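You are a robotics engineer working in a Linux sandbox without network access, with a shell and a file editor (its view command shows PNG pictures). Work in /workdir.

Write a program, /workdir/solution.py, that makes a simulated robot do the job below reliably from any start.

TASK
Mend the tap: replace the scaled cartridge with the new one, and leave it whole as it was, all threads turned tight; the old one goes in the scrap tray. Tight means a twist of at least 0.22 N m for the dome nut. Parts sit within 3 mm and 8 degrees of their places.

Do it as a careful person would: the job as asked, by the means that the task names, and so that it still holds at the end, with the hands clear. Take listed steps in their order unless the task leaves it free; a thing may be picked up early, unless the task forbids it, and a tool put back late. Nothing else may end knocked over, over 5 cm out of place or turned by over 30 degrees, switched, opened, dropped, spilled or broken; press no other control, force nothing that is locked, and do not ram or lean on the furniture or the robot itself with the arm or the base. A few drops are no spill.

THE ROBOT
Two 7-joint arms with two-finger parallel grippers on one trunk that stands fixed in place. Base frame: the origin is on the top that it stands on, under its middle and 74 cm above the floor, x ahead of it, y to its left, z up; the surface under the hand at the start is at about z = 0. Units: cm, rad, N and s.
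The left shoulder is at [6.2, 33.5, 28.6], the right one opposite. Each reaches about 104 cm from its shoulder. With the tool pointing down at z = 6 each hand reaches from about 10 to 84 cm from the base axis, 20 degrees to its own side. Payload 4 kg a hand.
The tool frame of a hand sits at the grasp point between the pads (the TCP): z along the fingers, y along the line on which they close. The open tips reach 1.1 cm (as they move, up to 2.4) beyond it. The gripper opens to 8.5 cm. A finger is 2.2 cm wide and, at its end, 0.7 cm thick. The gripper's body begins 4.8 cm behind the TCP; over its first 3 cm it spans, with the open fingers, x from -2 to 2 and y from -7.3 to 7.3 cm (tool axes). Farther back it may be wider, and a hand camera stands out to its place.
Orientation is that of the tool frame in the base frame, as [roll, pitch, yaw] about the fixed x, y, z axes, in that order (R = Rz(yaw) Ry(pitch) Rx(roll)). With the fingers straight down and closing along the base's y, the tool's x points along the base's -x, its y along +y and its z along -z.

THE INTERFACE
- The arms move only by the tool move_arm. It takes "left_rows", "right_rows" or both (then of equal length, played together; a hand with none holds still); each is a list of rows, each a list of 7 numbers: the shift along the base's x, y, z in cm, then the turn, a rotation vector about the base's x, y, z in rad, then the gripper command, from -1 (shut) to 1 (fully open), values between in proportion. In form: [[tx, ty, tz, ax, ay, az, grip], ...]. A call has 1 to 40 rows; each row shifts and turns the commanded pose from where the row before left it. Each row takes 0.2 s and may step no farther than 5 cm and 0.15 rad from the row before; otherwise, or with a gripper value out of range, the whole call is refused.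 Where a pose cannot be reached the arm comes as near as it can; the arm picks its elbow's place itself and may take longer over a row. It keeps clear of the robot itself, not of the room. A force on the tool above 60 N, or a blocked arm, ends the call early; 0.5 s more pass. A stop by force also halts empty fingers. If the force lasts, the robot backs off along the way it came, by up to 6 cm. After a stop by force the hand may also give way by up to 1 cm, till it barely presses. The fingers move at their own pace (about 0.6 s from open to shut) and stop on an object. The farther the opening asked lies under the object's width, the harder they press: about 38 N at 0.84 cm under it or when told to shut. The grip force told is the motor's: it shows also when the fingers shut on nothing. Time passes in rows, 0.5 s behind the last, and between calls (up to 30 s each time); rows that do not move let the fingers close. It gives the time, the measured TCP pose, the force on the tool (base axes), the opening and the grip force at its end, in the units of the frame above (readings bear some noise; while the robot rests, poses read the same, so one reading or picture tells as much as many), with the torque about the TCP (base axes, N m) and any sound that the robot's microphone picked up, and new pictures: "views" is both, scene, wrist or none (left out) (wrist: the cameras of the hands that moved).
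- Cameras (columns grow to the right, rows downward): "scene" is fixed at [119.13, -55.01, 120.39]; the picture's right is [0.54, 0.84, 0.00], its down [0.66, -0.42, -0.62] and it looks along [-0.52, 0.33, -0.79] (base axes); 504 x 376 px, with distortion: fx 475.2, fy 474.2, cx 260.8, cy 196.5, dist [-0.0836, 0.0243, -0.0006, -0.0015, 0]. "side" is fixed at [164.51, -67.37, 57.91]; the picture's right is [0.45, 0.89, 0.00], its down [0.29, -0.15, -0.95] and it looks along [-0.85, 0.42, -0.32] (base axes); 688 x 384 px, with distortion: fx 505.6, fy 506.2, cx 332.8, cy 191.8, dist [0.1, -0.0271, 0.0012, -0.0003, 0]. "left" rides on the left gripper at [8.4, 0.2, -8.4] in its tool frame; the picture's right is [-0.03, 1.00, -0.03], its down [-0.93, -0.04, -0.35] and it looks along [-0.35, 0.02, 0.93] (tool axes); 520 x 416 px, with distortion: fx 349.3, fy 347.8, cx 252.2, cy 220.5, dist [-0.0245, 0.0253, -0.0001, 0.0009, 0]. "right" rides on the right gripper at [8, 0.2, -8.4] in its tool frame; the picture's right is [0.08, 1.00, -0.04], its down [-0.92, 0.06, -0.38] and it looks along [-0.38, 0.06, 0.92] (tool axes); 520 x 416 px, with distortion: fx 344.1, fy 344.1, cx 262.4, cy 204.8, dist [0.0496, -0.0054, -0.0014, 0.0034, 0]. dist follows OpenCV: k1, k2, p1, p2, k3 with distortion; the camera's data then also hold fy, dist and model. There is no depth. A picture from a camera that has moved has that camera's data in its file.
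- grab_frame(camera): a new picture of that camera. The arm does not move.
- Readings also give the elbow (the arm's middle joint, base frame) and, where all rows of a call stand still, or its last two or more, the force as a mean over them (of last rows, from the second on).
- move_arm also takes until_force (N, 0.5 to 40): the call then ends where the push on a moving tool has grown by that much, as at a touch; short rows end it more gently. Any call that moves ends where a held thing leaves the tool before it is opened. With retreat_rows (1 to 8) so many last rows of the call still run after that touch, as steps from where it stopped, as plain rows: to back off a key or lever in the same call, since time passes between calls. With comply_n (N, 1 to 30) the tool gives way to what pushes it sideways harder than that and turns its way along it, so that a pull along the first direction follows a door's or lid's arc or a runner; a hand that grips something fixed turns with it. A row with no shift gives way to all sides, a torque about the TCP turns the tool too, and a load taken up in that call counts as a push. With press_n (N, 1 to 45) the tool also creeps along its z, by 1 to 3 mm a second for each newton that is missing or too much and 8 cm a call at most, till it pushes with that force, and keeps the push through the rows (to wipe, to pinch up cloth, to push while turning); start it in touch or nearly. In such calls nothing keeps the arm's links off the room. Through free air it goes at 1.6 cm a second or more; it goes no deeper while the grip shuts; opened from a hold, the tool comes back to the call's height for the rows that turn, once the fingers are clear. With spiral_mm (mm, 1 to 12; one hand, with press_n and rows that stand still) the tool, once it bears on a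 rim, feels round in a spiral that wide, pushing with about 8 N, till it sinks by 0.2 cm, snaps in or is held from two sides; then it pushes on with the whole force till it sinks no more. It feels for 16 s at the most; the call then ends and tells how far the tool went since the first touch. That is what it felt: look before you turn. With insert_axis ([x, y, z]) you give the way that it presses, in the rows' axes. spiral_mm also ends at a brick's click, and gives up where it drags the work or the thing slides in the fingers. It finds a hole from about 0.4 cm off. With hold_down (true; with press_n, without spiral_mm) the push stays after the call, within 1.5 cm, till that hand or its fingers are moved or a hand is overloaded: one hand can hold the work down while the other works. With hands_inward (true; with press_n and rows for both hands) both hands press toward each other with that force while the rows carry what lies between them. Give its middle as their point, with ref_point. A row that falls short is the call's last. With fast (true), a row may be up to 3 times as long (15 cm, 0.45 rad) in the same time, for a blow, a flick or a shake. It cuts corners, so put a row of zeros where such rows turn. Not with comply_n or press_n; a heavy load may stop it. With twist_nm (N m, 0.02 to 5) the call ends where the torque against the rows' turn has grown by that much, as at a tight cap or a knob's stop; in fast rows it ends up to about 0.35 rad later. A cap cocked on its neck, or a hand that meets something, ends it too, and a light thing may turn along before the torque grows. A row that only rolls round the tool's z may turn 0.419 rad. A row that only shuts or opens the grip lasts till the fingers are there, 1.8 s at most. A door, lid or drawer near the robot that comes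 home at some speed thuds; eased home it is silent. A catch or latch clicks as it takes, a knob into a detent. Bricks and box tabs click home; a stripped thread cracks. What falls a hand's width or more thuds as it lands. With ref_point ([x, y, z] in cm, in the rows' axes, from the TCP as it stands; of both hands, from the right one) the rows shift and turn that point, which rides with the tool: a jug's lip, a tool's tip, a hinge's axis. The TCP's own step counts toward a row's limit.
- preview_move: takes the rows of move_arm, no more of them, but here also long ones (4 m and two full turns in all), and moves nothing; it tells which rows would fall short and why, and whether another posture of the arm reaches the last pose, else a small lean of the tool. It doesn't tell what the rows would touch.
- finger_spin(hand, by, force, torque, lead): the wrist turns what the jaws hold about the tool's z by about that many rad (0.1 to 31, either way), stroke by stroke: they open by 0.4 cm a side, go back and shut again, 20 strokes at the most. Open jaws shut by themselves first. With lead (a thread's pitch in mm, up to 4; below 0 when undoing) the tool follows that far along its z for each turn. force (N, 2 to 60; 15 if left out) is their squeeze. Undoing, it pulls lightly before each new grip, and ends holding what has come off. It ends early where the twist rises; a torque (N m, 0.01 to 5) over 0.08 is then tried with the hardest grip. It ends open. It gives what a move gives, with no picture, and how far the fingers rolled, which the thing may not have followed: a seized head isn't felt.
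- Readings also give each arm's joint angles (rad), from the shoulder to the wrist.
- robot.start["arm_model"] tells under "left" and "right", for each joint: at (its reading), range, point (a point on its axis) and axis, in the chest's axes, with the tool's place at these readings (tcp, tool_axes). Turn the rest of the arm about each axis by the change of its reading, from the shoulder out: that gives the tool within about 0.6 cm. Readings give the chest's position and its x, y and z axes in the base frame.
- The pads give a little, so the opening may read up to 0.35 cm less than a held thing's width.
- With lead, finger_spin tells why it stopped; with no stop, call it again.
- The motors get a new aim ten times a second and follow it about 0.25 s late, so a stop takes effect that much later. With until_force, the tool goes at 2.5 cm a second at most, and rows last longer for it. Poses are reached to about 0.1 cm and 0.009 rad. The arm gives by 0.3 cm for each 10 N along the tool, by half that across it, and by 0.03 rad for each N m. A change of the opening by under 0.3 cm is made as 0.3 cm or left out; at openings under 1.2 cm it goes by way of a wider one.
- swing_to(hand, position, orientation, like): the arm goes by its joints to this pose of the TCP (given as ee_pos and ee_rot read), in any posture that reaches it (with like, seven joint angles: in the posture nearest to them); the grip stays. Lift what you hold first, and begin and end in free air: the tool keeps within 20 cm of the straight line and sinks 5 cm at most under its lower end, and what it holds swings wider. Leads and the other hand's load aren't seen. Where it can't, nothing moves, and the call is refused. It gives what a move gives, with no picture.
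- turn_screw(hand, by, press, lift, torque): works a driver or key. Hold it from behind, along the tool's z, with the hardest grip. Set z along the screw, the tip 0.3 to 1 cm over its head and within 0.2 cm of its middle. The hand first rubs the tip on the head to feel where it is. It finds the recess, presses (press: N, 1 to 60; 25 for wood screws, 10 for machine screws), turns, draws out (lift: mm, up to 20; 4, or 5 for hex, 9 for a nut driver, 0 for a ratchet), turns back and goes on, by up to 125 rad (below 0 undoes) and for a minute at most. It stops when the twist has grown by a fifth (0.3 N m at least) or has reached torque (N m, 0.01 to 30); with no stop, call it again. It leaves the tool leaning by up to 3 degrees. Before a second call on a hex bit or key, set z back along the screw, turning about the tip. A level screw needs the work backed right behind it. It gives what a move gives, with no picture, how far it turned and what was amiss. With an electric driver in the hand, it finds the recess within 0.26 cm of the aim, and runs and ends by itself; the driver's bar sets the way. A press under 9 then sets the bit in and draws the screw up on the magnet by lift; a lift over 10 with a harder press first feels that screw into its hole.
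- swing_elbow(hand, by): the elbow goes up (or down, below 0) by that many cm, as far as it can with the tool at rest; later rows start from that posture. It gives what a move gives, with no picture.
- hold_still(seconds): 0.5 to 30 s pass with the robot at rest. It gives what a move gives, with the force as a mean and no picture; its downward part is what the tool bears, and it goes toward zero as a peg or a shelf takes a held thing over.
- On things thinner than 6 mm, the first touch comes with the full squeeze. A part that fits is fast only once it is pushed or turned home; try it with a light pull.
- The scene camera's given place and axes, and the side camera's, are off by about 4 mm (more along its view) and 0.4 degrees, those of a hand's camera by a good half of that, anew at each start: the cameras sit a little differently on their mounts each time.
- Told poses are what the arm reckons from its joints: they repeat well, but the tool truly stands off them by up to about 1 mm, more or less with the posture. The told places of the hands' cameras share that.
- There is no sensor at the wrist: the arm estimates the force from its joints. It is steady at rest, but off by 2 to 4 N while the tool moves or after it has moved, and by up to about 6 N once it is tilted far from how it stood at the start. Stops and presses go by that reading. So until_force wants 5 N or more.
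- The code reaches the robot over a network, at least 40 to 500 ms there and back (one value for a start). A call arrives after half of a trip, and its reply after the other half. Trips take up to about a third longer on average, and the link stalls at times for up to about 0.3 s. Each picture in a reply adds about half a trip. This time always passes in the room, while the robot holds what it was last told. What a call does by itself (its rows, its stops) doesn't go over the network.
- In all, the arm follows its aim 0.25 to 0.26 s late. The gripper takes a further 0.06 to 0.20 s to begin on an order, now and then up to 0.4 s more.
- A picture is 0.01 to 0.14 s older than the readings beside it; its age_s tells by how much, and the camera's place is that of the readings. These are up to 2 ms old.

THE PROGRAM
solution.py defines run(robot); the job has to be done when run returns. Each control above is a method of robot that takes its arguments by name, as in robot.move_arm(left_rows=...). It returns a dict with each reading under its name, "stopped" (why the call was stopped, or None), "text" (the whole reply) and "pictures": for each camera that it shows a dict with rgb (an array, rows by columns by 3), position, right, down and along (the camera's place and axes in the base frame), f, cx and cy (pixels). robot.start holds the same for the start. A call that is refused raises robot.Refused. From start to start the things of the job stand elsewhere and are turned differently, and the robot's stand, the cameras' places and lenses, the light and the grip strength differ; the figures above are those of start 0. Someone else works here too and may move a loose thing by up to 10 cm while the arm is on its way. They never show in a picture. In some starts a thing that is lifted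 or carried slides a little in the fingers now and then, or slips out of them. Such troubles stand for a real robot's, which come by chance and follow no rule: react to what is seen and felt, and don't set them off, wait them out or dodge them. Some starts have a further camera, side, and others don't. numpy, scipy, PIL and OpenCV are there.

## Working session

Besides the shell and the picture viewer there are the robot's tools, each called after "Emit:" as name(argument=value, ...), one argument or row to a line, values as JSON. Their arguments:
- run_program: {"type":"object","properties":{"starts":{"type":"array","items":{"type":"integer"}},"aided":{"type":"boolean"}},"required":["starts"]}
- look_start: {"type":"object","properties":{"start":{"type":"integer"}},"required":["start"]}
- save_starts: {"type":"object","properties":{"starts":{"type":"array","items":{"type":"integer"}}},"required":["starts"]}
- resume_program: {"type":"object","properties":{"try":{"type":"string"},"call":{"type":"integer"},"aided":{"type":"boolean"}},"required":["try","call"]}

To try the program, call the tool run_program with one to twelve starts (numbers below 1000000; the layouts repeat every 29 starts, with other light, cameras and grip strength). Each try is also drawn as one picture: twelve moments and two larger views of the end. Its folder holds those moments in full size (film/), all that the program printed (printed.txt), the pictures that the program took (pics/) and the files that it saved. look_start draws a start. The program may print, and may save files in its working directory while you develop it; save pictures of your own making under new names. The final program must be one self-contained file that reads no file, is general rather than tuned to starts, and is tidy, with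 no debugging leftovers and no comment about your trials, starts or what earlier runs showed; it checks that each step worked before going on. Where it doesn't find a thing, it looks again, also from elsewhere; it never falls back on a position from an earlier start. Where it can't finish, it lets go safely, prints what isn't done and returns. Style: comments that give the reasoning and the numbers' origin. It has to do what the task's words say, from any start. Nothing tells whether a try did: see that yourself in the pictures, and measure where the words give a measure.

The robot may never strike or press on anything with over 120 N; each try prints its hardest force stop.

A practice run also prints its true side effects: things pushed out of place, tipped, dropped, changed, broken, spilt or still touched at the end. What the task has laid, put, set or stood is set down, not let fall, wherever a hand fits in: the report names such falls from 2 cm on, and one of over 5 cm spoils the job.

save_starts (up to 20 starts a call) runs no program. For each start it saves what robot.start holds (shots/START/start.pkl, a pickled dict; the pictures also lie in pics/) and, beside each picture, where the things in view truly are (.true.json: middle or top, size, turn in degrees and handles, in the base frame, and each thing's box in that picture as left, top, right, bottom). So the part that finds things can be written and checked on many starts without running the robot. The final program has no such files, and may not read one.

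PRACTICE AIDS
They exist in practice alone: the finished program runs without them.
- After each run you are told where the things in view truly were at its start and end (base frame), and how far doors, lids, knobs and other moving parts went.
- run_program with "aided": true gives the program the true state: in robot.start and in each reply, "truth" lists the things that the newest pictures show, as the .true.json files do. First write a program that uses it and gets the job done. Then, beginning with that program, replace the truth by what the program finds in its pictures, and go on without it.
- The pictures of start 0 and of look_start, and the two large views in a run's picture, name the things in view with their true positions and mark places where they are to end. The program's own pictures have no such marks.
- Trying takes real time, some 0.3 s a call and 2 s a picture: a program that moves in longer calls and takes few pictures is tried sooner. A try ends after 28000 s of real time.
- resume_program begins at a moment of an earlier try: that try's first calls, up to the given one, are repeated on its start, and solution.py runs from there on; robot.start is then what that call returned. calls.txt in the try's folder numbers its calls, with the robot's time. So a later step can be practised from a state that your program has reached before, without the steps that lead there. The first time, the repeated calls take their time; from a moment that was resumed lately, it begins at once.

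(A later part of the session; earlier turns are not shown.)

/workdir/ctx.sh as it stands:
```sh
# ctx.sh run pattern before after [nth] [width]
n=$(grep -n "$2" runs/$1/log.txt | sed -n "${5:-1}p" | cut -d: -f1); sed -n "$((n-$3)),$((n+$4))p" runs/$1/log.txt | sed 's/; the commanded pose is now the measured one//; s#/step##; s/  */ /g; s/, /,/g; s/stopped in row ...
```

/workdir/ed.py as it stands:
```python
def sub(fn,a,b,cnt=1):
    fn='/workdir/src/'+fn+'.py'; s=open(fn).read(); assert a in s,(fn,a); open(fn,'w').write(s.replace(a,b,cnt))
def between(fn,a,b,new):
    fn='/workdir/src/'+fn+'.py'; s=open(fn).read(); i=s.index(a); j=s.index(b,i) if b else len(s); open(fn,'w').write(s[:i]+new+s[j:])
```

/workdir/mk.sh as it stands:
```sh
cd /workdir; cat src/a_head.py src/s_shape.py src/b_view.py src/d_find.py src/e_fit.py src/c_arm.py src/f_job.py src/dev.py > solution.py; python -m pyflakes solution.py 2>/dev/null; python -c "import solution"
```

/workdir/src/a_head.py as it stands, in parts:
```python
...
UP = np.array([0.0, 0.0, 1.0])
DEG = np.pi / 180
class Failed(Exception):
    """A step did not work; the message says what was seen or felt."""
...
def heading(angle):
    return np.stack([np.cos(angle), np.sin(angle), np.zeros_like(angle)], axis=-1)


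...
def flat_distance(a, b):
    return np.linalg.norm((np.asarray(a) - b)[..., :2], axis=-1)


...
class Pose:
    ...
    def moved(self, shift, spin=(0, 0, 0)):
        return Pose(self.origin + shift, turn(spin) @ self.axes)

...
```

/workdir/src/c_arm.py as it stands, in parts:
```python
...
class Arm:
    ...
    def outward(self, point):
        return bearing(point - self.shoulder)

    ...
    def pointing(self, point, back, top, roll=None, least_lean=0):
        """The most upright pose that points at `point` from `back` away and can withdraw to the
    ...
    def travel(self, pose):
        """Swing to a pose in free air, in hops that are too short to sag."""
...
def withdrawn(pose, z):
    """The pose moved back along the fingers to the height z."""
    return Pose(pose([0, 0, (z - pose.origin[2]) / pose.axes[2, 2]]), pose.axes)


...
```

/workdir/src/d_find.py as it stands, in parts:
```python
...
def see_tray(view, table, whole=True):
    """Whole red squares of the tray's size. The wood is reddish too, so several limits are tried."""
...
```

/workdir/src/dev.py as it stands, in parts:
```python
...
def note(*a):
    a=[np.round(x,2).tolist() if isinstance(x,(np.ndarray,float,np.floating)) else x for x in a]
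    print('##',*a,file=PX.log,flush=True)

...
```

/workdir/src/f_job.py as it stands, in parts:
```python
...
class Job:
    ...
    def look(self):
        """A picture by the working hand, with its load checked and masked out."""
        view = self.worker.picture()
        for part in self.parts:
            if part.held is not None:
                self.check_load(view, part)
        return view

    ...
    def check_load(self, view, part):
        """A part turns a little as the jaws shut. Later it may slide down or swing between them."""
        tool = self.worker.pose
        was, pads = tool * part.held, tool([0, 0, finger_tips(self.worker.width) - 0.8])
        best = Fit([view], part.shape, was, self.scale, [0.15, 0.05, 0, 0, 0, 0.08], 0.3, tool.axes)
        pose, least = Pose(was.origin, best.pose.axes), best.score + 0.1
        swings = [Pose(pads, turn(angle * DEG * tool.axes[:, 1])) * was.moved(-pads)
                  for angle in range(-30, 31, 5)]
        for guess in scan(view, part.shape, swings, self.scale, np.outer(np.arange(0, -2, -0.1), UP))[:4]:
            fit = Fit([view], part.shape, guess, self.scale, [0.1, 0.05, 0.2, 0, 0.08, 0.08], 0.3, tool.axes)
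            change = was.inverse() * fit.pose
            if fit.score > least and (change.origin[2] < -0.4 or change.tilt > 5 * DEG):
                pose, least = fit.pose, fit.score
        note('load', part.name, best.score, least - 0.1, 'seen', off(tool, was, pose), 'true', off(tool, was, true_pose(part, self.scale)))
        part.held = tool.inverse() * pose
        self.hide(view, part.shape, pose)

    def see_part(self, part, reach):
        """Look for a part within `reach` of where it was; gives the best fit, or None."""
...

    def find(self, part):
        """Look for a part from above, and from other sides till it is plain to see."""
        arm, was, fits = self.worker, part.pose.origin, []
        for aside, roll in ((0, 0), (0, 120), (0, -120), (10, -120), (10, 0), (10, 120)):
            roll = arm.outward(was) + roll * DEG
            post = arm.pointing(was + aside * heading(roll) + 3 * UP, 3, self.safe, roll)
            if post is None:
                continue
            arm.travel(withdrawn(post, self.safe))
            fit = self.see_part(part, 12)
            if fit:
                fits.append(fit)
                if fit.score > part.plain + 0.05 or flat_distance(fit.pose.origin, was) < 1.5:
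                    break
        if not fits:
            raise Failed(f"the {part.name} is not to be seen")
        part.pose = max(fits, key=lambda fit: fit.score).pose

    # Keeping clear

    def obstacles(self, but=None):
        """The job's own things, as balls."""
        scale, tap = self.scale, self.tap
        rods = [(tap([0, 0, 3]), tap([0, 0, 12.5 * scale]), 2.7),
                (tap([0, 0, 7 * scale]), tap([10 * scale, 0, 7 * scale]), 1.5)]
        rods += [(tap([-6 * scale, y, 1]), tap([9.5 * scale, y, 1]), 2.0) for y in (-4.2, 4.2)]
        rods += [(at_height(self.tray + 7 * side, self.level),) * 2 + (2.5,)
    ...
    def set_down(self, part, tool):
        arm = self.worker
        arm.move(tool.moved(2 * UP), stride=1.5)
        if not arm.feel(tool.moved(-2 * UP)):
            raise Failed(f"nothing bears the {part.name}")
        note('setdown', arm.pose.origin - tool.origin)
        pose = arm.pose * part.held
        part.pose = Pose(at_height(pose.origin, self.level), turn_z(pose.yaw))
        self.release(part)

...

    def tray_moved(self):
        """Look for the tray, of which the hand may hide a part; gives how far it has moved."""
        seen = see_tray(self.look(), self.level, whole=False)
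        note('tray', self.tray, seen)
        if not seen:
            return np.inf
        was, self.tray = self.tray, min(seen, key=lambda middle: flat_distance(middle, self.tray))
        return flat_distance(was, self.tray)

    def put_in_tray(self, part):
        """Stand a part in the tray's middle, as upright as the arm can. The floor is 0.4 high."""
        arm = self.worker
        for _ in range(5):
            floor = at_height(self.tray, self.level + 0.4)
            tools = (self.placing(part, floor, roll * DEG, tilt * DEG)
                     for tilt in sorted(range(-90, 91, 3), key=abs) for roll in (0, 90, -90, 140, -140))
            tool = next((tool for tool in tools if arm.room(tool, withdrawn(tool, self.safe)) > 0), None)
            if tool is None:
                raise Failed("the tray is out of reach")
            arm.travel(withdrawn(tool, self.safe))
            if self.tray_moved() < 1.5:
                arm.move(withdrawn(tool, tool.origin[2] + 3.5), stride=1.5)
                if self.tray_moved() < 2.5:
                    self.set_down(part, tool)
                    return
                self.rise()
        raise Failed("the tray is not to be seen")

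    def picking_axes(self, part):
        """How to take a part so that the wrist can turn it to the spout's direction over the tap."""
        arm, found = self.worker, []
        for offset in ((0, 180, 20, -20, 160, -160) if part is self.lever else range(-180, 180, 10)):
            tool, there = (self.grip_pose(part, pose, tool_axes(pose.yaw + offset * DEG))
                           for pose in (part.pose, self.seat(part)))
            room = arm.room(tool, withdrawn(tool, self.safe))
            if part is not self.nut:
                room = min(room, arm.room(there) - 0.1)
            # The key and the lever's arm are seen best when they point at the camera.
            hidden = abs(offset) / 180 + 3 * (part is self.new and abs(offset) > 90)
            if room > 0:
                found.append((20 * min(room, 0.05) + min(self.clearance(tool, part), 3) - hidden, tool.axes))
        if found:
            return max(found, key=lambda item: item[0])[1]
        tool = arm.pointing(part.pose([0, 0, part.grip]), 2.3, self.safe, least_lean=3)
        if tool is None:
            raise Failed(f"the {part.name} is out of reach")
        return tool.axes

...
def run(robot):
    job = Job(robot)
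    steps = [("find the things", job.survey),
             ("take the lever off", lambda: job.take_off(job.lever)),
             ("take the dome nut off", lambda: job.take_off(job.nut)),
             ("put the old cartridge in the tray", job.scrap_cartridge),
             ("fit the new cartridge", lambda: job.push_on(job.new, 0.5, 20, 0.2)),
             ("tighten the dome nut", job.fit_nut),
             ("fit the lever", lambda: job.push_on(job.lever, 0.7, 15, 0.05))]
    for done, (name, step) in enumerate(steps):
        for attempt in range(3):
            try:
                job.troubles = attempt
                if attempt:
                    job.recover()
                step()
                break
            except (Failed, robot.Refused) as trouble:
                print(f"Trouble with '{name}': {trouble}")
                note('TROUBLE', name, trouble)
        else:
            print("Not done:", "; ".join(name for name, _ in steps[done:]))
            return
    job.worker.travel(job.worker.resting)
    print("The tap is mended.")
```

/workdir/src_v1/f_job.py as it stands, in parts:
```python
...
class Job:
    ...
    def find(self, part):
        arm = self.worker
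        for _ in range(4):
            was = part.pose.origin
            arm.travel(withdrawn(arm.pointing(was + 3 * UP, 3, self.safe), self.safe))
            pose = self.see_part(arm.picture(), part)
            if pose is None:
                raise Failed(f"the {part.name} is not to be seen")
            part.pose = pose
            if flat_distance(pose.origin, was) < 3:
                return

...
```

```bash
cd /workdir && python - <<'E'
from ed import *
between('f_job','    def find(self, part):','    # Keeping clear','''    def go_round(self, point):
        """Takes the working hand to one place after another that shows a point's surroundings."""
        arm = self.worker
        for aside, roll in ((0, 0), (0, 120), (0, -120), (10, -120), (10, 0), (10, 120)):
            roll = arm.outward(point) + roll * DEG
            post = arm.pointing(point + aside * heading(roll) + 3 * UP, 3, self.safe, roll)
            if post is not None:
                arm.travel(withdrawn(post, self.safe))
                yield

    def find(self, part):
        """Look for a part from above, and from other sides till it is plain to see."""
        was, fits = part.pose.origin, []
        for _ in self.go_round(was):
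            fit = self.see_part(part, 12)
            if fit:
                fits.append(fit)
                if fit.score > part.plain + 0.05 or flat_distance(fit.pose.origin, was) < 1.5:
                    break
        if not fits:
            raise Failed(f"the {part.name} is not to be seen")
        part.pose = max(fits, key=lambda fit: fit.score).pose

    def find_tray(self):
        """Look for the tray, of which the hand may hide a part; gives how far it has moved."""
        was = self.tray
        for _ in itertools.chain([None], self.go_round(was)):
            seen = see_tray(self.look(), self.level, whole=False)
            note('tray', self.tray, seen)
            if seen:
                self.tray = min(seen, key=lambda middle: flat_distance(middle, was))
                return flat_distance(was, self.tray)
        raise Failed("the tray is not to be seen")

''')
between('f_job','    def tray_moved(self):','    def put_in_tray','')
between('f_job','            if self.tray_moved() < 1.5:','    def picking_axes','''            if self.find_tray() < 1.5:
                arm.travel(withdrawn(tool, self.safe))
                self.set_down(part, tool)
                return
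        raise Failed("the tray does not stay in one place")

''')
sub('f_job','        self.tray_moved()\n','        self.find_tray()\n')
sub('f_job','''        note('setdown', arm.pose.origin - tool.origin)
''','''        note('setdown', arm.pose.origin - tool.origin)
        if arm.pose.origin[2] > tool.origin[2] + 1.4 and not self.troubles:
            raise Failed(f"something is in the way under the {part.name}")
''')
sub('f_job','best.score + 0.1\n','best.score + 0.14\n')
sub('f_job','least - 0.1,','least,')
sub('f_job','range(3):\n            try','range(4):\n            try')
E
sh mk.sh; python t5.py | head -4; cat mock.py | head -60
```

```text
0 0 {'tap l': '0/10 bad, yaw 0.9', 'dome ': '0/31 bad, yaw 0.4', 'scale': '0/14 bad, yaw 1.4', 'new c': '0/11 bad, yaw 0.6'}
0.8 0 {'tap l': '1/10 bad, yaw 0.9', 'dome ': '0/31 bad, yaw 0.9', 'scale': '1/14 bad, yaw 1.0', 'new c': '0/11 bad, yaw 0.5'}
0 12 {'tap l': '6/10 bad, yaw 0.9', 'dome ': '1/31 bad, yaw 0.9', 'scale': '3/14 bad, yaw 0.9', 'new c': '2/11 bad, yaw 0.6'}
0.5 -8 {'tap l': '4/10 bad, yaw 0.7', 'dome ': '0/31 bad, yaw 1.0', 'scale': '2/14 bad, yaw 0.8', 'new c': '0/11 bad, yaw 0.5'}
# offline dry run of the planning on all layouts from truth
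import sys; sys.path.insert(0,'/workdir')
import solution as S, numpy as np, time
from solution import *
from tools import *
from off import tap_truth
class Mock:
    class Refused(Exception): pass
    def __init__(s,n):
        s.start=load(n); s.st={k:v for k,v in s.start.items() if k.startswith(('left','right'))}; s.st.update(stopped=None,text='')
    def swing_to(s,hand,position,orientation,like):
        s.st.update({hand+'_ee_pos':position,hand+'_ee_rot':orientation,hand+'_joint angles':like}); return s.st
    def move_arm(s,**k): return s.st
    swing_elbow=move_arm
def fake(n):
    T=truth(n)
    if n<12:
        for d in pics(f'019_start{n}')[:7]: T={**d['T'],**T}
    j=Job(Mock(n)); P,j.scale=tap_truth(T); j.tap=Pose(P.origin,P.axes)
    j.new.pose=Pose(at_height(T['new cartridge']['centre'],0) if 'new cartridge' in T else j.tap([-14,5,0]),np.eye(3)); j.tray=np.array(T['scrap tray'].get('centre') or T['scrap tray']['top'])
    t=Table.__new__(Table); g=table_grid(0.); t.corner=g[0,0,:2]; L=T.get('mixer tap leaflet') or dict(centre=j.tap([2,42,0]),yaw=j.tap.yaw/DEG,size=[42,19.3])
    loc=(g-L['centre'])@turn_z(L['yaw']*DEG); h=((np.abs(loc[...,0])<L['size'][0]/2+1)&(np.abs(loc[...,1])<L['size'][1]/2+1)).astype(np.uint8)
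    t.open=depth(1-h)-depth(h); t.bare=t.open; j.table=t
    return j
if __name__=='__main__':
  for n in range(29):
    out=[]; S.note=lambda *a: out.append(a)
    j=fake(n); j.share_out(); j.helper.travel(j.helper.resting); txt=f'{n} {j.worker.side[0]} r{flat_distance(j.tap.origin,j.worker.shoulder):.0f}'; t0=time.time()
    for part in (j.lever,j.nut,j.old):
        try:
            if part is j.nut: j.hand_over(j.fitter); j.worker.aim=Pose(at_height(j.tap.origin,j.safe),tool_axes(j.averted(j.worker)))
            else:
                a,ax=j.pulling_grip(part); txt+=f' | {a.side[0]} lean {out[-1][3]} F{out[-1][4]:.0f}'; j.hand_over(a); a.aim=withdrawn(j.grip_pose(part,j.seat(part),ax),j.safe)
            j.hold=j.holding_pose()
        except Failed as e: txt+=' FAILED '+str(e); break
        _,a,t,r,c=out[-1]; txt+=f' phi {a} cl {min(c):.1f}'
    old=j.old; old.held=j.grip_pose(old,j.seat(old),ax).inverse()*j.seat(old); arm=j.worker
    t=[(t,r,round(gap(arm.body(T),TRUNK))) for t in sorted(range(-60,61,3),key=abs) for r in (0,90,-90,140,-140) for T in [j.placing(old,at_height(j.tray,j.level+.4),t*DEG,r*DEG)] if arm.room(T,withdrawn(T,j.safe))>0]
    print(txt,'tray tilt',t[:1],round(time.time()-t0,1))
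```

Emit:
run_program(
  starts=[0,5,12,15,19,21,6,8,9,10,11,13],
  aided=true,
)

```text
start 0: the program ran to its end; ended at 896 s after 446 calls; force stops 0; side effects: none; picture: runs/028_start0/film.png
truly, at the start (base frame, cm): mixer tap body middle [59.0, -16.0, 5.4], turned 19.0 degrees; new cartridge middle [39.5, -16.4, 3.2], turned -15.0 degrees; dome nut middle [57.3, -16.6, 11.0], turned -52.0 degrees; tap lever middle [59.9, -15.7, 14.0], turned 19.0 degrees; scrap tray top [81.8, -3.4, 0.4], turned 16.0 degrees; mixer tap leaflet middle [45.0, 24.6, 13.3], turned 5.0 degrees
truly, at the end (base frame, cm): mixer tap body middle [58.8, -16.3, 5.4], turned 18.0 degrees; new cartridge middle [57.1, -16.8, 11.1], turned 18.0 degrees; dome nut middle [57.0, -16.9, 10.8], turned 151.0 degrees; tap lever middle [59.7, -16.0, 14.0], turned 18.0 degrees; scaled cartridge middle [82.7, -3.4, 3.6], turned 90.0 degrees; scrap tray top [81.8, -3.4, 0.4], turned 16.0 degrees
The tap is mended.
calls 446 pics 48 cpu 11

start 5: the program ran to its end; ended at 1073 s after 612 calls; force stops 0; side effects: mixer cartridge is still touched; picture: runs/028_start5/film.png
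truly, at the start (base frame, cm): mixer tap body middle [62.1, 18.2, 5.3], turned 166.0 degrees; new cartridge middle [76.7, 1.2, 3.1], turned 177.0 degrees; dome nut middle [63.9, 17.8, 10.7], turned 166.0 degrees; tap lever middle [61.2, 18.5, 13.8], turned 166.0 degrees; scrap tray top [30.0, 13.5, 0.4], turned 169.0 degrees; scrap tray middle [30.0, 13.5, 1.0], turned 169.0 degrees; mixer tap leaflet middle [52.3, -30.8, 13.2], turned -179.0 degrees
truly, at the end (base frame, cm): mixer tap body middle [61.5, 18.5, 5.3], turned 158.0 degrees; new cartridge middle [63.2, 17.8, 11.5], turned 165.0 degrees; dome nut middle [51.5, -7.3, 1.3], turned -145.0 degrees; tap lever middle [46.7, 3.5, 1.1], turned -142.0 degrees; scaled cartridge middle [29.7, 13.3, 3.5], turned -127.0 degrees; scrap tray top [30.0, 13.5, 0.4], turned 169.0 degrees; baby muslin middle [-0.4, -74.3, 14.0], its own corners [[16.0, -63.6, 13.9], [-11.2, -57.8, 14.1], [-16.2, -84.7, 13.9], [10.0, -90.5, 14.1]], 100% lying open; scrap tray middle [30.0, 13.5, 1.0], turned 169.0 degrees; ironing board middle [-3.3, -73.7, -30.2], turned 168.0 degrees
Trouble with 'put the old cartridge in the tray': the left arm fell short: stopped in row 3 (left hand): the held thing left the tool; the commanded pose is now the measured one
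Trouble with 'fit the new cartridge': the new cartridge does not go on
Trouble with 'fit the new cartridge': the new cartridge does not sit at its height
Trouble with 'fit the new cartridge': the new cartridge does not come off
Trouble with 'fit the new cartridge': the new cartridge does not sit at its height
Not done: fit the new cartridge; tighten the dome nut; fit the lever
calls 612 pics 63 cpu 15

start 12: the program ran to its end; ended at 915 s after 510 calls; force stops 0; side effects: mixer lever is still touched; picture: runs/028_start12/film.png
truly, at the start (base frame, cm): mixer tap body middle [33.8, -8.0, 4.8], turned 91.0 degrees; new cartridge middle [25.2, -27.2, 2.7], turned 87.0 degrees; dome nut middle [33.8, -9.9, 10.4], turned 29.0 degrees; tap lever middle [33.8, -7.1, 13.4], turned 91.0 degrees; scrap tray top [19.4, 15.2, -0.1], turned 115.0 degrees; scrap tray middle [19.4, 15.2, 0.6], turned 115.0 degrees
truly, at the end (base frame, cm): mixer tap body middle [33.8, -8.0, 4.8], turned 91.0 degrees; new cartridge middle [33.8, -9.8, 10.6], turned 92.0 degrees; dome nut middle [33.8, -9.9, 10.3], turned -137.0 degrees; tap lever middle [20.0, -15.5, 0.9], turned -25.0 degrees; scaled cartridge middle [19.8, 15.4, 3.1], turned 4.0 degrees; scrap tray top [19.4, 15.2, -0.1], turned 115.0 degrees; scrap tray middle [19.4, 15.2, 0.6], turned 115.0 degrees; mixer tap leaflet middle [-15.5, -20.0, 12.8], turned 94.0 degrees
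Trouble with 'fit the lever': the left arm fell short: stopped in row 8 (left hand): the held thing left the tool; the commanded pose is now the measured one
Trouble with 'fit the lever': the jaws shut to 2.3 cm, which is not the lever
Trouble with 'fit the lever': the jaws shut to 2.3 cm, which is not the lever
Trouble with 'fit the lever': the jaws shut to 2.3 cm, which is not the lever
Not done: fit the lever
calls 510 pics 66 cpu 21

start 15: the program ran to its end; ended at 1136 s after 620 calls; force stops 0; side effects: none; picture: runs/028_start15/film.png
truly, at the start (base frame, cm): mixer tap body middle [63.1, 21.3, 5.0], turned 172.0 degrees; new cartridge middle [77.3, 9.7, 2.6], turned -177.0 degrees; dome nut middle [65.0, 21.0, 10.7], turned -126.0 degrees; tap lever middle [62.1, 21.5, 14.0], turned 172.0 degrees; scrap tray top [28.6, 10.8, -0.3], turned 133.0 degrees; mixer tap leaflet middle [52.3, -24.1, 12.6], turned -174.0 degrees; scrap tray middle [28.6, 10.8, 0.4], turned 133.0 degrees
truly, at the end (base frame, cm): mixer tap body middle [63.1, 21.6, 5.0], turned 172.0 degrees; new cartridge middle [64.9, 21.3, 11.0], turned 172.0 degrees; dome nut middle [65.1, 21.3, 10.7], turned 80.0 degrees; tap lever middle [62.2, 21.7, 14.0], turned 171.0 degrees; scaled cartridge middle [29.3, 11.2, 3.0], turned -128.0 degrees; scrap tray top [28.6, 10.8, -0.3], turned 133.0 degrees; baby muslin middle [7.4, -72.8, 13.3], its own corners [[22.8, -60.6, 13.3], [-4.9, -57.4, 13.4], [-7.3, -84.6, 13.3], [19.3, -88.0, 13.4]], 100% lying open; ironing board middle [4.5, -72.4, -30.8], turned 174.0 degrees
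Trouble with 'put the old cartridge in the tray': the left arm fell short: stopped in row 3 (left hand): the arm was blocked; the commanded pose is now the measured one
Trouble with 'put the old cartridge in the tray': the left arm fell short: stopped in row 3 (left hand): the arm was blocked; the commanded pose is now the measured one
Trouble with 'put the old cartridge in the tray': the jaws shut to 3.2 cm, which is not the old cartridge
The tap is mended.
calls 620 pics 61 cpu 13

start 19: the program ran to its end; ended at 889 s after 507 calls; force stops 0; side effects: none; picture: runs/028_start19/film.png
truly, at the start (base frame, cm): mixer tap body middle [30.6, 33.6, 4.6], turned -148.0 degrees; new cartridge middle [58.9, 29.9, 2.4], turned 175.0 degrees; dome nut middle [32.2, 34.5, 10.0], turned -148.0 degrees; tap lever middle [29.8, 33.1, 13.1], turned -148.0 degrees; scrap tray top [13.1, 19.6, -0.3], turned -162.0 degrees; mixer tap leaflet middle [54.5, -8.2, 12.5], turned 180.0 degrees
truly, at the end (base frame, cm): mixer tap body middle [30.7, 33.5, 4.6], turned -149.0 degrees; new cartridge middle [32.1, 34.4, 10.3], turned -148.0 degrees; dome nut middle [32.3, 34.5, 10.0], turned -175.0 degrees; tap lever middle [29.9, 33.1, 13.1], turned -149.0 degrees; scaled cartridge middle [12.8, 20.0, 2.8], turned 84.0 degrees; scrap tray top [13.1, 19.6, -0.3], turned -162.0 degrees; baby muslin middle [22.1, -71.1, 13.3], its own corners [[32.4, -54.4, 13.2], [5.3, -60.7, 13.4], [12.1, -87.2, 13.2], [38.3, -81.4, 13.4]], 100% lying open; ironing board middle [19.2, -71.8, -30.9], turned -167.0 degrees
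Trouble with 'put the old cartridge in the tray': the old cartridge does not come off
The tap is mended.
calls 507 pics 51 cpu 12

start 21: the program ran to its end; ended at 475 s after 247 calls; force stops 0; side effects: mixer cartridge is still touched; picture: runs/028_start21/film.png
truly, at the start (base frame, cm): mixer tap body middle [30.4, -15.6, 5.0], turned 86.0 degrees; new cartridge middle [25.8, -38.4, 2.7], turned 115.0 degrees; dome nut middle [30.3, -17.6, 10.9], turned 162.0 degrees; tap lever middle [30.5, -14.6, 14.3], turned 86.0 degrees; scaled cartridge middle [30.3, -17.4, 11.2], turned 86.0 degrees; scrap tray top [17.4, 10.6, -0.3], turned 64.0 degrees
truly, at the end (base frame, cm): mixer tap body middle [30.4, -15.6, 5.0], turned 86.0 degrees; new cartridge middle [26.1, -36.6, 17.7], turned 35.0 degrees; dome nut middle [32.8, 4.9, 0.8], turned 94.0 degrees; tap lever middle [15.9, -11.9, 0.5], turned 16.0 degrees; scaled cartridge middle [17.8, 10.6, 3.1], turned -134.0 degrees; scrap tray top [17.4, 10.6, -0.3], turned 64.0 degrees
Trouble with 'fit the new cartridge': it found no way there; nothing moved
Trouble with 'fit the new cartridge': it found no way there; nothing moved
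Trouble with 'fit the new cartridge': it found no way there; nothing moved
Trouble with 'fit the new cartridge': it found no way there; nothing moved
Not done: fit the new cartridge; tighten the dome nut; fit the lever
calls 247 pics 31 cpu 8

start 6: the program ran to its end; ended at 877 s after 456 calls; force stops 0; side effects: none; picture: runs/028_start6/film.png
truly, at the start (base frame, cm): mixer tap body middle [52.2, 30.0, 5.4], turned 174.0 degrees; new cartridge middle [70.5, 13.7, 3.2], turned -171.0 degrees; dome nut middle [54.1, 29.8, 11.0], turned 116.0 degrees; tap lever middle [51.3, 30.1, 14.1], turned 174.0 degrees; scrap tray top [22.1, 18.1, 0.4], turned 158.0 degrees; mixer tap leaflet middle [51.4, -19.6, 13.3], turned -179.0 degrees; scrap tray middle [22.1, 18.1, 1.1], turned 158.0 degrees
truly, at the end (base frame, cm): mixer tap body middle [52.2, 30.0, 5.4], turned 174.0 degrees; new cartridge middle [54.0, 29.8, 11.2], turned 172.0 degrees; dome nut middle [54.1, 29.8, 10.9], turned -21.0 degrees; tap lever middle [51.3, 30.1, 14.1], turned 174.0 degrees; scaled cartridge middle [22.5, 18.0, 3.6], turned 81.0 degrees; scrap tray top [22.1, 18.1, 0.4], turned 158.0 degrees; baby muslin middle [11.4, -73.3, 14.0], its own corners [[25.3, -59.5, 14.0], [-2.6, -59.3, 14.1], [-2.0, -86.7, 14.0], [24.8, -87.1, 14.1]], 100% lying open; ironing board middle [8.4, -73.3, -30.1], turned 180.0 degrees
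The tap is mended.
calls 456 pics 48 cpu 11

start 8: the program ran to its end; ended at 872 s after 449 calls; force stops 0; side effects: none; picture: runs/028_start8/film.png
truly, at the start (base frame, cm): mixer tap body middle [52.1, 26.9, 5.4], turned 177.0 degrees; new cartridge middle [69.7, 18.0, 3.1], turned 142.0 degrees; dome nut middle [54.0, 26.8, 11.1], turned 177.0 degrees; tap lever middle [51.1, 26.9, 14.5], turned 177.0 degrees; scrap tray top [23.7, 10.0, 0.1], turned 147.0 degrees; scrap tray middle [23.7, 10.0, 0.8], turned 147.0 degrees; mixer tap leaflet middle [58.3, -19.1, 13.0], turned 170.0 degrees
truly, at the end (base frame, cm): mixer tap body middle [51.9, 27.3, 5.4], turned 178.0 degrees; new cartridge middle [53.8, 27.2, 11.4], turned 178.0 degrees; dome nut middle [53.9, 27.2, 11.1], turned -152.0 degrees; tap lever middle [50.9, 27.3, 14.5], turned 177.0 degrees; scaled cartridge middle [24.3, 10.4, 3.5], turned 75.0 degrees; scrap tray top [23.7, 10.0, 0.1], turned 147.0 degrees; baby muslin middle [11.2, -73.1, 13.7], its own corners [[25.0, -59.2, 13.7], [-2.8, -59.3, 13.9], [-2.1, -86.7, 13.7], [24.8, -86.8, 13.9]], 100% lying open; ironing board middle [8.2, -73.1, -30.4], turned -180.0 degrees
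The tap is mended.
calls 449 pics 47 cpu 10

start 9: the program ran to its end; ended at 1381 s after 776 calls; force stops 0; side effects: none; picture: runs/028_start9/film.png
truly, at the start (base frame, cm): mixer tap body middle [51.2, 21.8, 5.5], turned 167.0 degrees; new cartridge middle [71.3, 15.1, 3.2], turned 176.0 degrees; dome nut middle [53.1, 21.4, 11.1], turned 167.0 degrees; tap lever middle [50.3, 22.1, 14.3], turned 167.0 degrees; scaled cartridge middle [53.0, 21.5, 11.4], turned 167.0 degrees; scrap tray top [24.2, 12.3, 0.4], turned -153.0 degrees; mixer tap leaflet middle [44.2, -19.3, 13.2], turned 180.0 degrees; scrap tray middle [24.2, 12.3, 1.1], turned -153.0 degrees
truly, at the end (base frame, cm): mixer tap body middle [51.3, 21.9, 5.5], turned 167.0 degrees; new cartridge middle [53.0, 21.5, 11.4], turned 168.0 degrees; dome nut middle [53.1, 21.4, 11.1], turned -78.0 degrees; tap lever middle [39.7, 7.4, 1.1], turned 162.0 degrees; scaled cartridge middle [24.8, 12.5, 3.6], turned -129.0 degrees; scrap tray top [24.2, 12.3, 0.4], turned -153.0 degrees; mixer tap leaflet middle [44.2, -19.4, 13.2], turned 180.0 degrees; scrap tray middle [24.2, 12.3, 1.1], turned -153.0 degrees; baby muslin middle [8.8, -71.2, 13.9], its own corners [[23.3, -58.0, 13.9], [-4.5, -56.6, 14.0], [-5.2, -84.0, 13.9], [21.6, -85.6, 14.0]], 100% lying open; ironing board middle [5.8, -71.1, -30.2], turned 177.0 degrees
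Trouble with 'take the dome nut off': the left arm was stopped: stopped (left hand): the held thing left the tool; the commanded pose is now the measured one
Trouble with 'put the old cartridge in the tray': the old cartridge does not come off
Trouble with 'tighten the dome nut': the left arm fell short: stopped in row 5 (left hand): the held thing left the tool; the commanded pose is now the measured one
Trouble with 'fit the lever': the left arm fell short: stopped in row 11 (left hand): the held thing left the tool; the commanded pose is now the measured one
Trouble with 'fit the lever': the lever does not go on
Trouble with 'fit the lever': the lever is not to be got hold of
Trouble with 'fit the lever': the lever is not to be got hold of
Not done: fit the lever
calls 776 pics 106 cpu 45

start 10: the program ran to its end; ended at 598 s after 362 calls; force stops 0; side effects: mixer scaled is still touched; picture: runs/028_start10/film.png
truly, at the start (base frame, cm): mixer tap body middle [30.6, -4.1, 4.4], turned 60.0 degrees; new cartridge middle [18.3, -24.0, 2.2], turned 100.0 degrees; dome nut middle [29.6, -5.8, 9.9], turned 60.0 degrees; tap lever middle [31.1, -3.3, 13.0], turned 60.0 degrees; scrap tray top [18.8, 25.0, -0.6], turned 100.0 degrees; scrap tray middle [18.8, 25.0, 0.2], turned 100.0 degrees
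truly, at the end (base frame, cm): mixer tap body middle [30.5, -4.1, 4.4], turned 60.0 degrees; new cartridge middle [18.3, -24.0, 2.2], turned 100.0 degrees; dome nut middle [12.1, -13.3, 0.4], turned -46.0 degrees; tap lever middle [34.7, 18.1, 0.2], turned 152.0 degrees; scaled cartridge middle [20.5, 17.3, 16.4], turned 139.0 degrees; scrap tray top [18.8, 25.0, -0.6], turned 100.0 degrees; scrap tray middle [18.8, 25.0, 0.2], turned 100.0 degrees; mixer tap leaflet middle [-15.2, 7.0, 12.3], turned 80.0 degrees
Trouble with 'put the old cartridge in the tray': the old cartridge does not come off
Trouble with 'put the old cartridge in the tray': the tray does not stay in one place
Trouble with 'put the old cartridge in the tray': the tray does not stay in one place
Trouble with 'put the old cartridge in the tray': the tray does not stay in one place
Not done: put the old cartridge in the tray; fit the new cartridge; tighten the dome nut; fit the lever
calls 362 pics 54 cpu 12

start 11: the program ran to its end; ended at 936 s after 461 calls; force stops 0; side effects: none; picture: runs/028_start11/film.png
truly, at the start (base frame, cm): mixer tap body middle [48.3, 21.9, 5.2], turned -173.0 degrees; new cartridge middle [71.6, 17.3, 3.0], turned 146.0 degrees; dome nut middle [50.2, 22.1, 10.9], turned 143.0 degrees; tap lever middle [47.3, 21.8, 14.0], turned -173.0 degrees; scrap tray top [23.2, 10.9, 0.1], turned 180.0 degrees; mixer tap leaflet middle [49.7, -17.1, 13.0], turned -170.0 degrees
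truly, at the end (base frame, cm): mixer tap body middle [48.3, 21.9, 5.2], turned -173.0 degrees; new cartridge middle [50.1, 22.2, 11.1], turned -173.0 degrees; dome nut middle [50.2, 22.2, 10.8], turned -116.0 degrees; tap lever middle [47.3, 21.9, 14.0], turned -174.0 degrees; scaled cartridge middle [23.4, 11.2, 3.4], turned 84.0 degrees; scrap tray top [23.2, 10.9, 0.1], turned 180.0 degrees; baby muslin middle [13.5, -72.0, 13.7], its own corners [[27.0, -57.7, 13.7], [-0.8, -58.4, 13.8], [0.6, -85.8, 13.7], [27.4, -85.4, 13.8]], 100% lying open; ironing board middle [10.6, -72.1, -30.4], turned -178.0 degrees
The tap is mended.
calls 461 pics 47 cpu 11

start 13: the program ran to its end; ended at 860 s after 477 calls; force stops 0; side effects: none; picture: runs/028_start13/film.png
truly, at the start (base frame, cm): mixer tap body middle [47.0, 23.8, 5.3], turned -178.0 degrees; new cartridge middle [66.8, 20.9, 2.9], turned -157.0 degrees; dome nut middle [49.0, 23.9, 11.1], turned -178.0 degrees; tap lever middle [45.9, 23.8, 14.6], turned -178.0 degrees; scaled cartridge middle [48.8, 23.9, 11.4], turned -178.0 degrees; scrap tray top [24.8, 13.3, -0.1], turned -179.0 degrees; mixer tap leaflet middle [46.9, -17.7, 12.7], turned 174.0 degrees; scrap tray middle [24.8, 13.3, 0.6], turned -179.0 degrees
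truly, at the end (base frame, cm): mixer tap body middle [46.9, 24.5, 5.3], turned -179.0 degrees; new cartridge middle [48.7, 24.6, 11.4], turned -179.0 degrees; dome nut middle [48.9, 24.6, 11.1], turned -59.0 degrees; tap lever middle [45.8, 24.5, 14.6], turned -179.0 degrees; scaled cartridge middle [25.4, 13.4, 3.3], turned 83.0 degrees; scrap tray top [24.8, 13.3, -0.1], turned -179.0 degrees; baby muslin middle [11.9, -71.9, 13.5], its own corners [[25.6, -57.9, 13.4], [-2.2, -58.2, 13.6], [-1.3, -85.5, 13.4], [25.6, -85.5, 13.6]], 100% lying open; ironing board middle [9.0, -71.9, -30.7], turned -179.0 degrees
Trouble with 'put the old cartridge in the tray': the left arm fell short: stopped in row 1 (left hand): the held thing left the tool; the commanded pose is now the measured one
The tap is mended.
calls 477 pics 51 cpu 11
```

```bash
cd /workdir && for n in 0 5 6 8 9 10 11 12 13 15 19 21; do echo "== $n $(grep '## pull old' runs/028_start$n/log.txt | cut -c22- | tr '\n' ';')"; grep '## draw\|TROUBLE put the old' runs/028_start$n/log.txt | sed 's/## draw //; s/\.0\b//g; s/, /,/g; s/## TROUBLE.*tray/\n!!/' | cut -c1-50 | head -32| tr '\n' '|'; echo; done
```

```text
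== 0  right 0 27.24;
0 [2,1,-7] 0|0.19 [-0,0,-14] 0|0.53 [-1,-0,-16] 0.36|1.01 [-0,-0,-16] 0.31|2.04 [1,1,-13] 0.22|2.04 [2,0,-20] 0.41|2.09 [2,-0,-25] 0.25|2.13 [-0,2,-29] 0.44|2.28 [1,2,-31] 0.5|3.81 [1,-1,-2] 0.73|
== 5  left -20 25.57; left -25 27.04;
0 [2,-1,-7] 0|0.46 [-1,0,-10] 0.06|0.86 [-0,1,-11] 0.25|1.9 [-0,2,-4] 0.11|1.9 [2,0,-8] 0.29|1.9 [5,-1,-14] 0.24|1.9 [4,-0,-19] 0.18|2.04 [1,-0,-22] 0.32|2.3 [-2,1,-26] 0.82|2.3 [-1,-1,-26] 0.67|2.42 [1,-0,-26] 0.37|2.47 [0,0,-27] 0.56|2.54 [1,0,-27] 0.49||!! the left arm fell short: stopped in row 3 (left|0 [2,-0,-7] 0|0.01 [-1,1,-15] 0.06|0.01 [1,-2,-21] 0.47|0.09 [2,-1,-25] 0.5|0.38 [-0,-2,-26] 0.29|2.29 [-1,-0,-2] 0.47|0 [3,-1,-8] 0|0.33 [-1,0,-12] 0|1.17 [-1,0,-13] 0.35|1.97 [1,0,-3] 0.24|0 [2,-1,-6] 0|0.16 [-1,-1,-11] 0.06|0.98 [-2,0,-12] 0.63|1.5 [-1,-1,-11] 0.19|2.63 [-0,-1,0] 0.33|0.01 [2,-0,-5] 0|0.11 [-1,0,-10] 0.06|
== 6  left 0 34.91;
0.16 [0,-0,-8] 0|0.66 [-0,-1,-11] 0.16|0.97 [-0,0,-10] 0.11|1.51 [-0,-0,-9] 0.11|1.73 [-0,0,-9] 0.14|2.04 [0,1,-13] 0.42|2.66 [1,1,-3] 0.42|3.19 [-1,0,-3] 0.48|
== 8  left 0 34.73;
0 [3,-0,-9] 0|0.01 [0,-0,-20] 0|0.03 [0,-1,-26] 0.11|0.26 [1,3,-31] 0.34|0.63 [-2,1,-32] 0.38|0.98 [0,2,-33] 0.43|1.58 [-5,2,-23] 0.37|2.04 [1,2,-28] 0.3|2.26 [0,1,-32] 0.65|4.24 [0,2,-3] 0.31|
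== 9  left 0 34.5; left -5 36.28;
0.05 [2,-1,-10] 0|0.49 [-2,1,-12] 0|0.91 [-1,0,-12] 0.25|1.28 [0,1,-13] 0.08|1.82 [-1,-1,-8] 0.08|2.1 [-1,0,-12] 0.1|3.29 [1,-1,-3] 0.1||!! the old cartridge does not come off|0.14 [2,-2,-8] 0|0.79 [3,-0,-2] 0|
== 10  left 0 39.77; left 0 39.75;
0 [1,-2,-8] 0|0.02 [2,-4,-16] 0|0.5 [-2,1,-19] 0.13|1.78 [-0,2,-11] 0.52|1.84 [1,-2,-19] 0.11|2.08 [-0,1,-22] 0.16|3.35 [1,-1,-1] 0.29||!! the old cartridge does not come off|0 [1,-2,-9] 0|0 [1,-3,-17] 0|1.1 [-1,0,-1] 0.16||!! does not stay in one place||!! does not stay in one place||!! does not stay in one place|
== 11  left 0 39.62;
0.27 [0,0,-3] 0|0.69 [0,1,-3] 0|1.16 [-0,0,-2] 0.11|1.53 [0,-0,-2] 0.16|1.83 [0,-1,-3] 0.11|2.45 [0,-0,-3] 0.16|2.88 [0,1,-1] 0.2|
== 12  left 0 30.39;
0 [1,-2,-9] 0|0.33 [0,-0,-14] 0|0.7 [-1,0,-14] 0.23|1.24 [0,1,-14] 0.23|2.15 [-0,1,-0] 0|2.15 [3,-3,-7] 0.18|2.25 [0,-1,-15] 0.3|3.09 [-2,2,-7] 0|
== 13  left 0 42.8; left 0 43.48;
0.04 [2,1,-8] 0|0.42 [1,-0,-9] 0.17|0.76 [1,0,-9] 0.13|1.17 [1,1,-7] 0.13|1.7 [-1,0,-3] 0.13|1.87 [0,-1,-11] 0.35|1.97 [-0,-1,-19] 0.13|2.26 [-2,-2,-22] 0.16|4.08 [-1,-0,2] 0.32||!! the left arm fell short: stopped in row 1 (left|0 [3,-1,-9] 0|0.01 [0,0,-20] 0.11|0.33 [1,-1,-22] 0.26|1.43 [-0,-1,-1] 0.38|
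== 15  left -20 25.17; left -25 26.62; left -25 26.66; left -25 26.63;
0 [2,-1,-7] 0|0.01 [-0,1,-16] 0|0.09 [1,0,-19] 0.24|0.37 [-2,-0,-19] 0.35|2.04 [-2,0,-14] 0.44|2.06 [2,-0,-19] 0.65|2.06 [2,-0,-24] 0.29|2.1 [4,-1,-26] 0.16|2.2 [2,-2,-26] 0.41|2.26 [2,-1,-25] 0.75|2.27 [1,0,-24] 0.65|2.24 [2,-1,-24] 0.67|2.25 [1,0,-25] 0.64|2.29 [0,-1,-26] 0.64||!! the left arm fell short: stopped in row 3 (left|0 [2,-1,-7] 0|0 [0,2,-16] 0.11|0 [1,-1,-23] 0.26|0.01 [1,-1,-28] 0.41|0.1 [0,-1,-31] 0.52|0.15 [2,-2,-32] 0.44|0.18 [1,1,-32] 0.4|0.19 [2,-0,-32] 0.21|0.3 [1,-1,-32] 0.47||!! the left arm fell short: stopped in row 3 (left||!! the jaws shut to 3.2 cm,which is not the old ca|0 [2,-0,-6] 0|0 [3,0,-10] 0.11|0 [5,-1,-16] 0.21|
== 19  left 0 100.86; left 0 101.05;
0 [2,0,-10] 0|0.22 [-0,-1,-18] 0|0.67 [0,-1,-20] 0.14|1.04 [0,-1,-19] 0.13|2.23 [-2,0,-12] 0.11|2.95 [-1,-1,-4] 0.21||!! the old cartridge does not come off|0 [2,0,-10] 0|0.8 [-0,-1,-3] 0.11|
== 21  left -5 25.53;
0.11 [0,1,-7] 0|0.62 [-0,0,-5] 0.24|1.01 [1,0,-5] 0.2|1.56 [-1,1,-4] 0.17|1.88 [2,1,-3] 0.36|2.17 [-0,-1,-6] 0.21|2.66 [-0,2,-6] 0.35|3.2 [2,0,1] 0.37|
```

```bash
cd /workdir && sh ctx.sh 028_start0 '## draw' 3 22 1 170 | grep -v '## draw'; echo; sh ctx.sh 028_start15 'TROUBLE' 8 10 1 200| grep -v '## draw'; echo; sh ctx.sh 028_start9 'TROUBLE put' 6 6 1 200| grep -v '## draw'; echo;  sh ctx.sh 028_start13 'TROUBLE put' 6 6 1 200| grep -v '## draw'
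```

```text
201 422.0 feel/move r [56.98,-16.76,13.9] roll -44.2 F [0.2,1.6,0.4] T 0.19 w 3.82 g 0 {'until_force': 7} 
202 423.5 take/jaws r [56.99,-16.75,13.94] roll -44.2 F [-0.1,1.6,0.4] T 0.22 w 2.23 g 37 
203 424.7 remove/draw r [56.99,-16.76,13.94] roll -44.2 F [2.3,2.4,-6.3] T 0.18 w 2.23 g 38 
204 426.2 remove/draw r [56.99,-16.78,14.13] roll -44.2 F [-0.2,2.1,-13.6] T 0.14 w 2.23 g 38 
205 427.6 remove/draw r [57.04,-16.72,14.47] roll -44.3 F [-1.2,1.1,-15.7] T 0.12 w 2.23 g 38 
206 429.1 remove/draw r [56.99,-16.72,14.95] roll -44.2 F [-0.6,1.4,-15.4] T 0.13 w 2.23 g 37 
207 430.5 remove/draw r [57.02,-16.76,15.98] roll -44.2 F [0.8,2.8,-12.7] T -0.08 w 2.23 g 37 
208 431.9 remove/draw r [57.04,-16.75,15.98] roll -44.2 F [2.1,1.8,-19.2] T -0.06 w 2.23 g 37 
209 433.4 remove/draw r [57.08,-16.71,16.03] roll -44.2 F [2.2,1.5,-25.0] T 0.03 w 2.23 g 38 
210 434.8 remove/draw r [57.05,-16.64,16.07] roll -44.1 F [-0.5,4.0,-28.5] T 0.0 w 2.23 g 38 
211 436.3 remove/draw r [57.0,-16.66,16.22] roll -44.1 F [0.5,3.5,-30.3] T 0.02 w 2.23 g 38 
212 438.5 remove/draw r [57.17,-16.6,17.75] roll -44.2 F [0.5,0.4,-1.5] T 0.25 w 2.23 g 38 
213 441.7 scrap_cartridge/remove r [57.16,-16.57,19.23] roll -44.2 F [-1.0,0.9,-2.0] T 0.0 w 2.23 g 38 
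214 442.7 rise/move r [57.16,-16.57,20.13] roll -44.2 F [0.4,1.4,-1.4] T 0.08 w 2.23 g 38 
215 445.3 let_tap_go/move l [58.53,-11.46,6.05] roll 72.0 F [-2.6,-1.3,-0.9] T 0.26 w 0.0 g 30 
216 447.5 let_tap_go/move l [60.71,-3.86,16.41] roll 73.7 F [-1.8,-1.7,-1.1] T 0.14 w 0.0 g 31 

226 437.6 remove/draw l [64.94,20.98,15.87] roll -11.6 F [1.8,-1.0,-24.9] T -0.02 w 2.36 g 23 
227 438.9 remove/draw l [64.93,20.97,15.88] roll -11.7 F [1.1,0.1,-25.1] T -0.17 w 2.36 g 23 
228 440.2 remove/draw l [64.92,20.96,15.92] roll -11.6 F [0.4,-0.9,-26.7] T -0.09 w 2.36 g 23 
229 442.0 remove/draw l [64.96,21.12,15.89] roll -11.6 F [1.9,3.0,-15.5] T -0.4 w 2.36 g 23 ['stops so far: 1','STOP 3 the arm was blocked']
## TROUBLE put the old cartridge in the tray the left arm fell short: STOP 3 the arm was blocked
230 442.9 let_go/move l [64.96,21.11,15.89] roll -11.6 F [2.2,3.3,-15.7] T -0.39 w 2.36 g 23 ['stops so far: 1']
231 445.3 let_go/jaws l [64.94,21.11,15.78] roll -11.6 F [-0.6,1.1,1.9] T -0.31 w 4.0 g 0 ['stops so far: 1']
232 446.6 rise/move l [63.45,21.26,19.93] roll -11.6 F [-0.6,-0.6,-0.4] T -0.19 w 4.04 g 0 ['stops so far: 1']
233 449.1 let_tap_go/move r [65.13,15.36,5.43] roll -86.7 F [1.7,-1.1,-1.0] T 0.17 w 0.0 g 18 ['stops so far: 1']
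234 451.2 let_tap_go/move r [65.35,7.46,15.49] roll -88.4 F [1.3,-0.2,-1.9] T 0.21 w 0.0 g 19 ['stops so far: 1']
235 453.7 let_tap_go/move r [65.37,7.51,32.85] roll -88.4 F [2.1,-1.0,-1.4] T 0.18 w 0.0 g 18 ['stops so far: 1']
236 456.0 let_tap_go/travel/swing r [64.97,-25.66,40.04] roll -70.5 F [0.8,-1.3,-1.0] T 0.12 w 0.0 g 18 [-0.2,0.6,0.0,1.0,-0.6,1.5,-1.1] ['stops so far: 1']
237 458.7 let_tap_go/travel/swing r [47.94,-51.04,40.03] roll -65.8 F [-0.1,0.5,-2.2] T 0.0 w 0.0 g 18 [-0.6,0.3,0.0,1.3,-0.3,1.5,-0.6] ['stops so far: 1']
238 461.3 let_tap_go/travel/swing r [21.98,-60.69,40.09] roll -60.3 F [-1.5,-0.5,-1.5] T 0.12 w 0.0 g 18 [-0.9,0.0,0.1,1.5,-0.0,1.6,0.0] ['stops so far: 1']
239 462.2 let_go/travel/swing r [22.01,-60.69,40.08] roll -60.3 F [-1.4,-0.6,-1.8] T 0.13 w 0.0 g 19 [-0.9,0.0,0.1,1.5,-0.0,1.6,0.0] ['stops so far: 1']

225 411.6 remove/draw l [53.06,21.35,16.02] roll 49.3 F [-0.8,1.3,-11.7] T -0.01 w 2.29 g 39 
226 412.8 remove/draw l [53.17,21.3,17.21] roll 49.3 F [1.6,-0.2,-3.4] T 0.09 w 2.29 g 40 
227 415.6 scrap_cartridge/remove l [52.98,21.33,18.74] roll 49.3 F [0.5,-0.9,-3.2] T 0.06 w 2.29 g 40 
## TROUBLE put the old cartridge in the tray the old cartridge does not come off
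228 416.4 let_go/move l [52.98,21.33,18.74] roll 49.3 F [1.5,-0.6,-3.0] T 0.11 w 2.29 g 40 
229 417.4 let_go/jaws l [52.89,21.29,18.8] roll 49.3 F [2.2,1.0,-1.4] T 0.05 w 3.88 g 0 
230 418.4 rise/move l [52.91,21.36,20.54] roll 49.3 F [2.4,1.7,-2.3] T -0.01 w 3.88 g 0 
231 420.8 let_tap_go/move r [54.85,15.87,5.98] roll -70.6 F [2.6,-0.4,1.8] T 0.31 w 0.0 g 32 
232 422.7 let_tap_go/move r [57.1,8.35,16.27] roll -72.8 F [3.2,-0.5,1.4] T 0.32 w 0.0 g 32 
233 425.3 let_tap_go/move r [57.08,8.38,32.95] roll -72.8 F [3.1,-0.9,-1.5] T 0.19 w 0.0 g 32 

213 404.2 remove/draw l [48.68,23.84,16.16] roll 53.0 F [-3.7,-1.3,-22.7] T -0.16 w 2.4 g 89 
214 405.6 remove/draw l [49.08,23.96,17.98] roll 53.6 F [-2.7,0.3,1.1] T -0.16 w 2.4 g 1 
215 406.7 scrap_cartridge/remove l [48.85,24.06,17.74] roll 53.6 F [-2.2,-3.8,-3.3] T 0.11 w 1.33 g 89 ['STOP 1 the held thing left the tool']
## TROUBLE put the old cartridge in the tray the left arm fell short: STOP 1 the held thing left the tool
216 407.6 let_go/move l [48.83,24.07,17.74] roll 53.7 F [-1.3,-3.3,-2.4] T 0.13 w 1.33 g 89 
217 408.6 let_go/jaws l [48.89,24.05,17.75] roll 53.7 F [0.0,-3.3,-1.0] T 0.08 w 2.96 g 0 
218 409.8 rise/move l [48.89,24.02,20.81] roll 53.7 F [-0.7,-2.8,-2.7] T -0.14 w 2.96 g 0 
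219 412.2 let_tap_go/move r [51.48,17.66,6.26] roll -65.3 F [-0.6,-1.2,3.8] T 0.03 w 0.0 g 71 
220 414.3 let_tap_go/move r [54.1,11.13,16.35] roll -68.1 F [0.2,-0.2,3.9] T 0.23 w 0.0 g 70 
221 416.7 let_tap_go/move r [54.13,11.13,33.46] roll -68.1 F [-3.1,-1.9,2.3] T -0.33 w 0.0 g 71 
```

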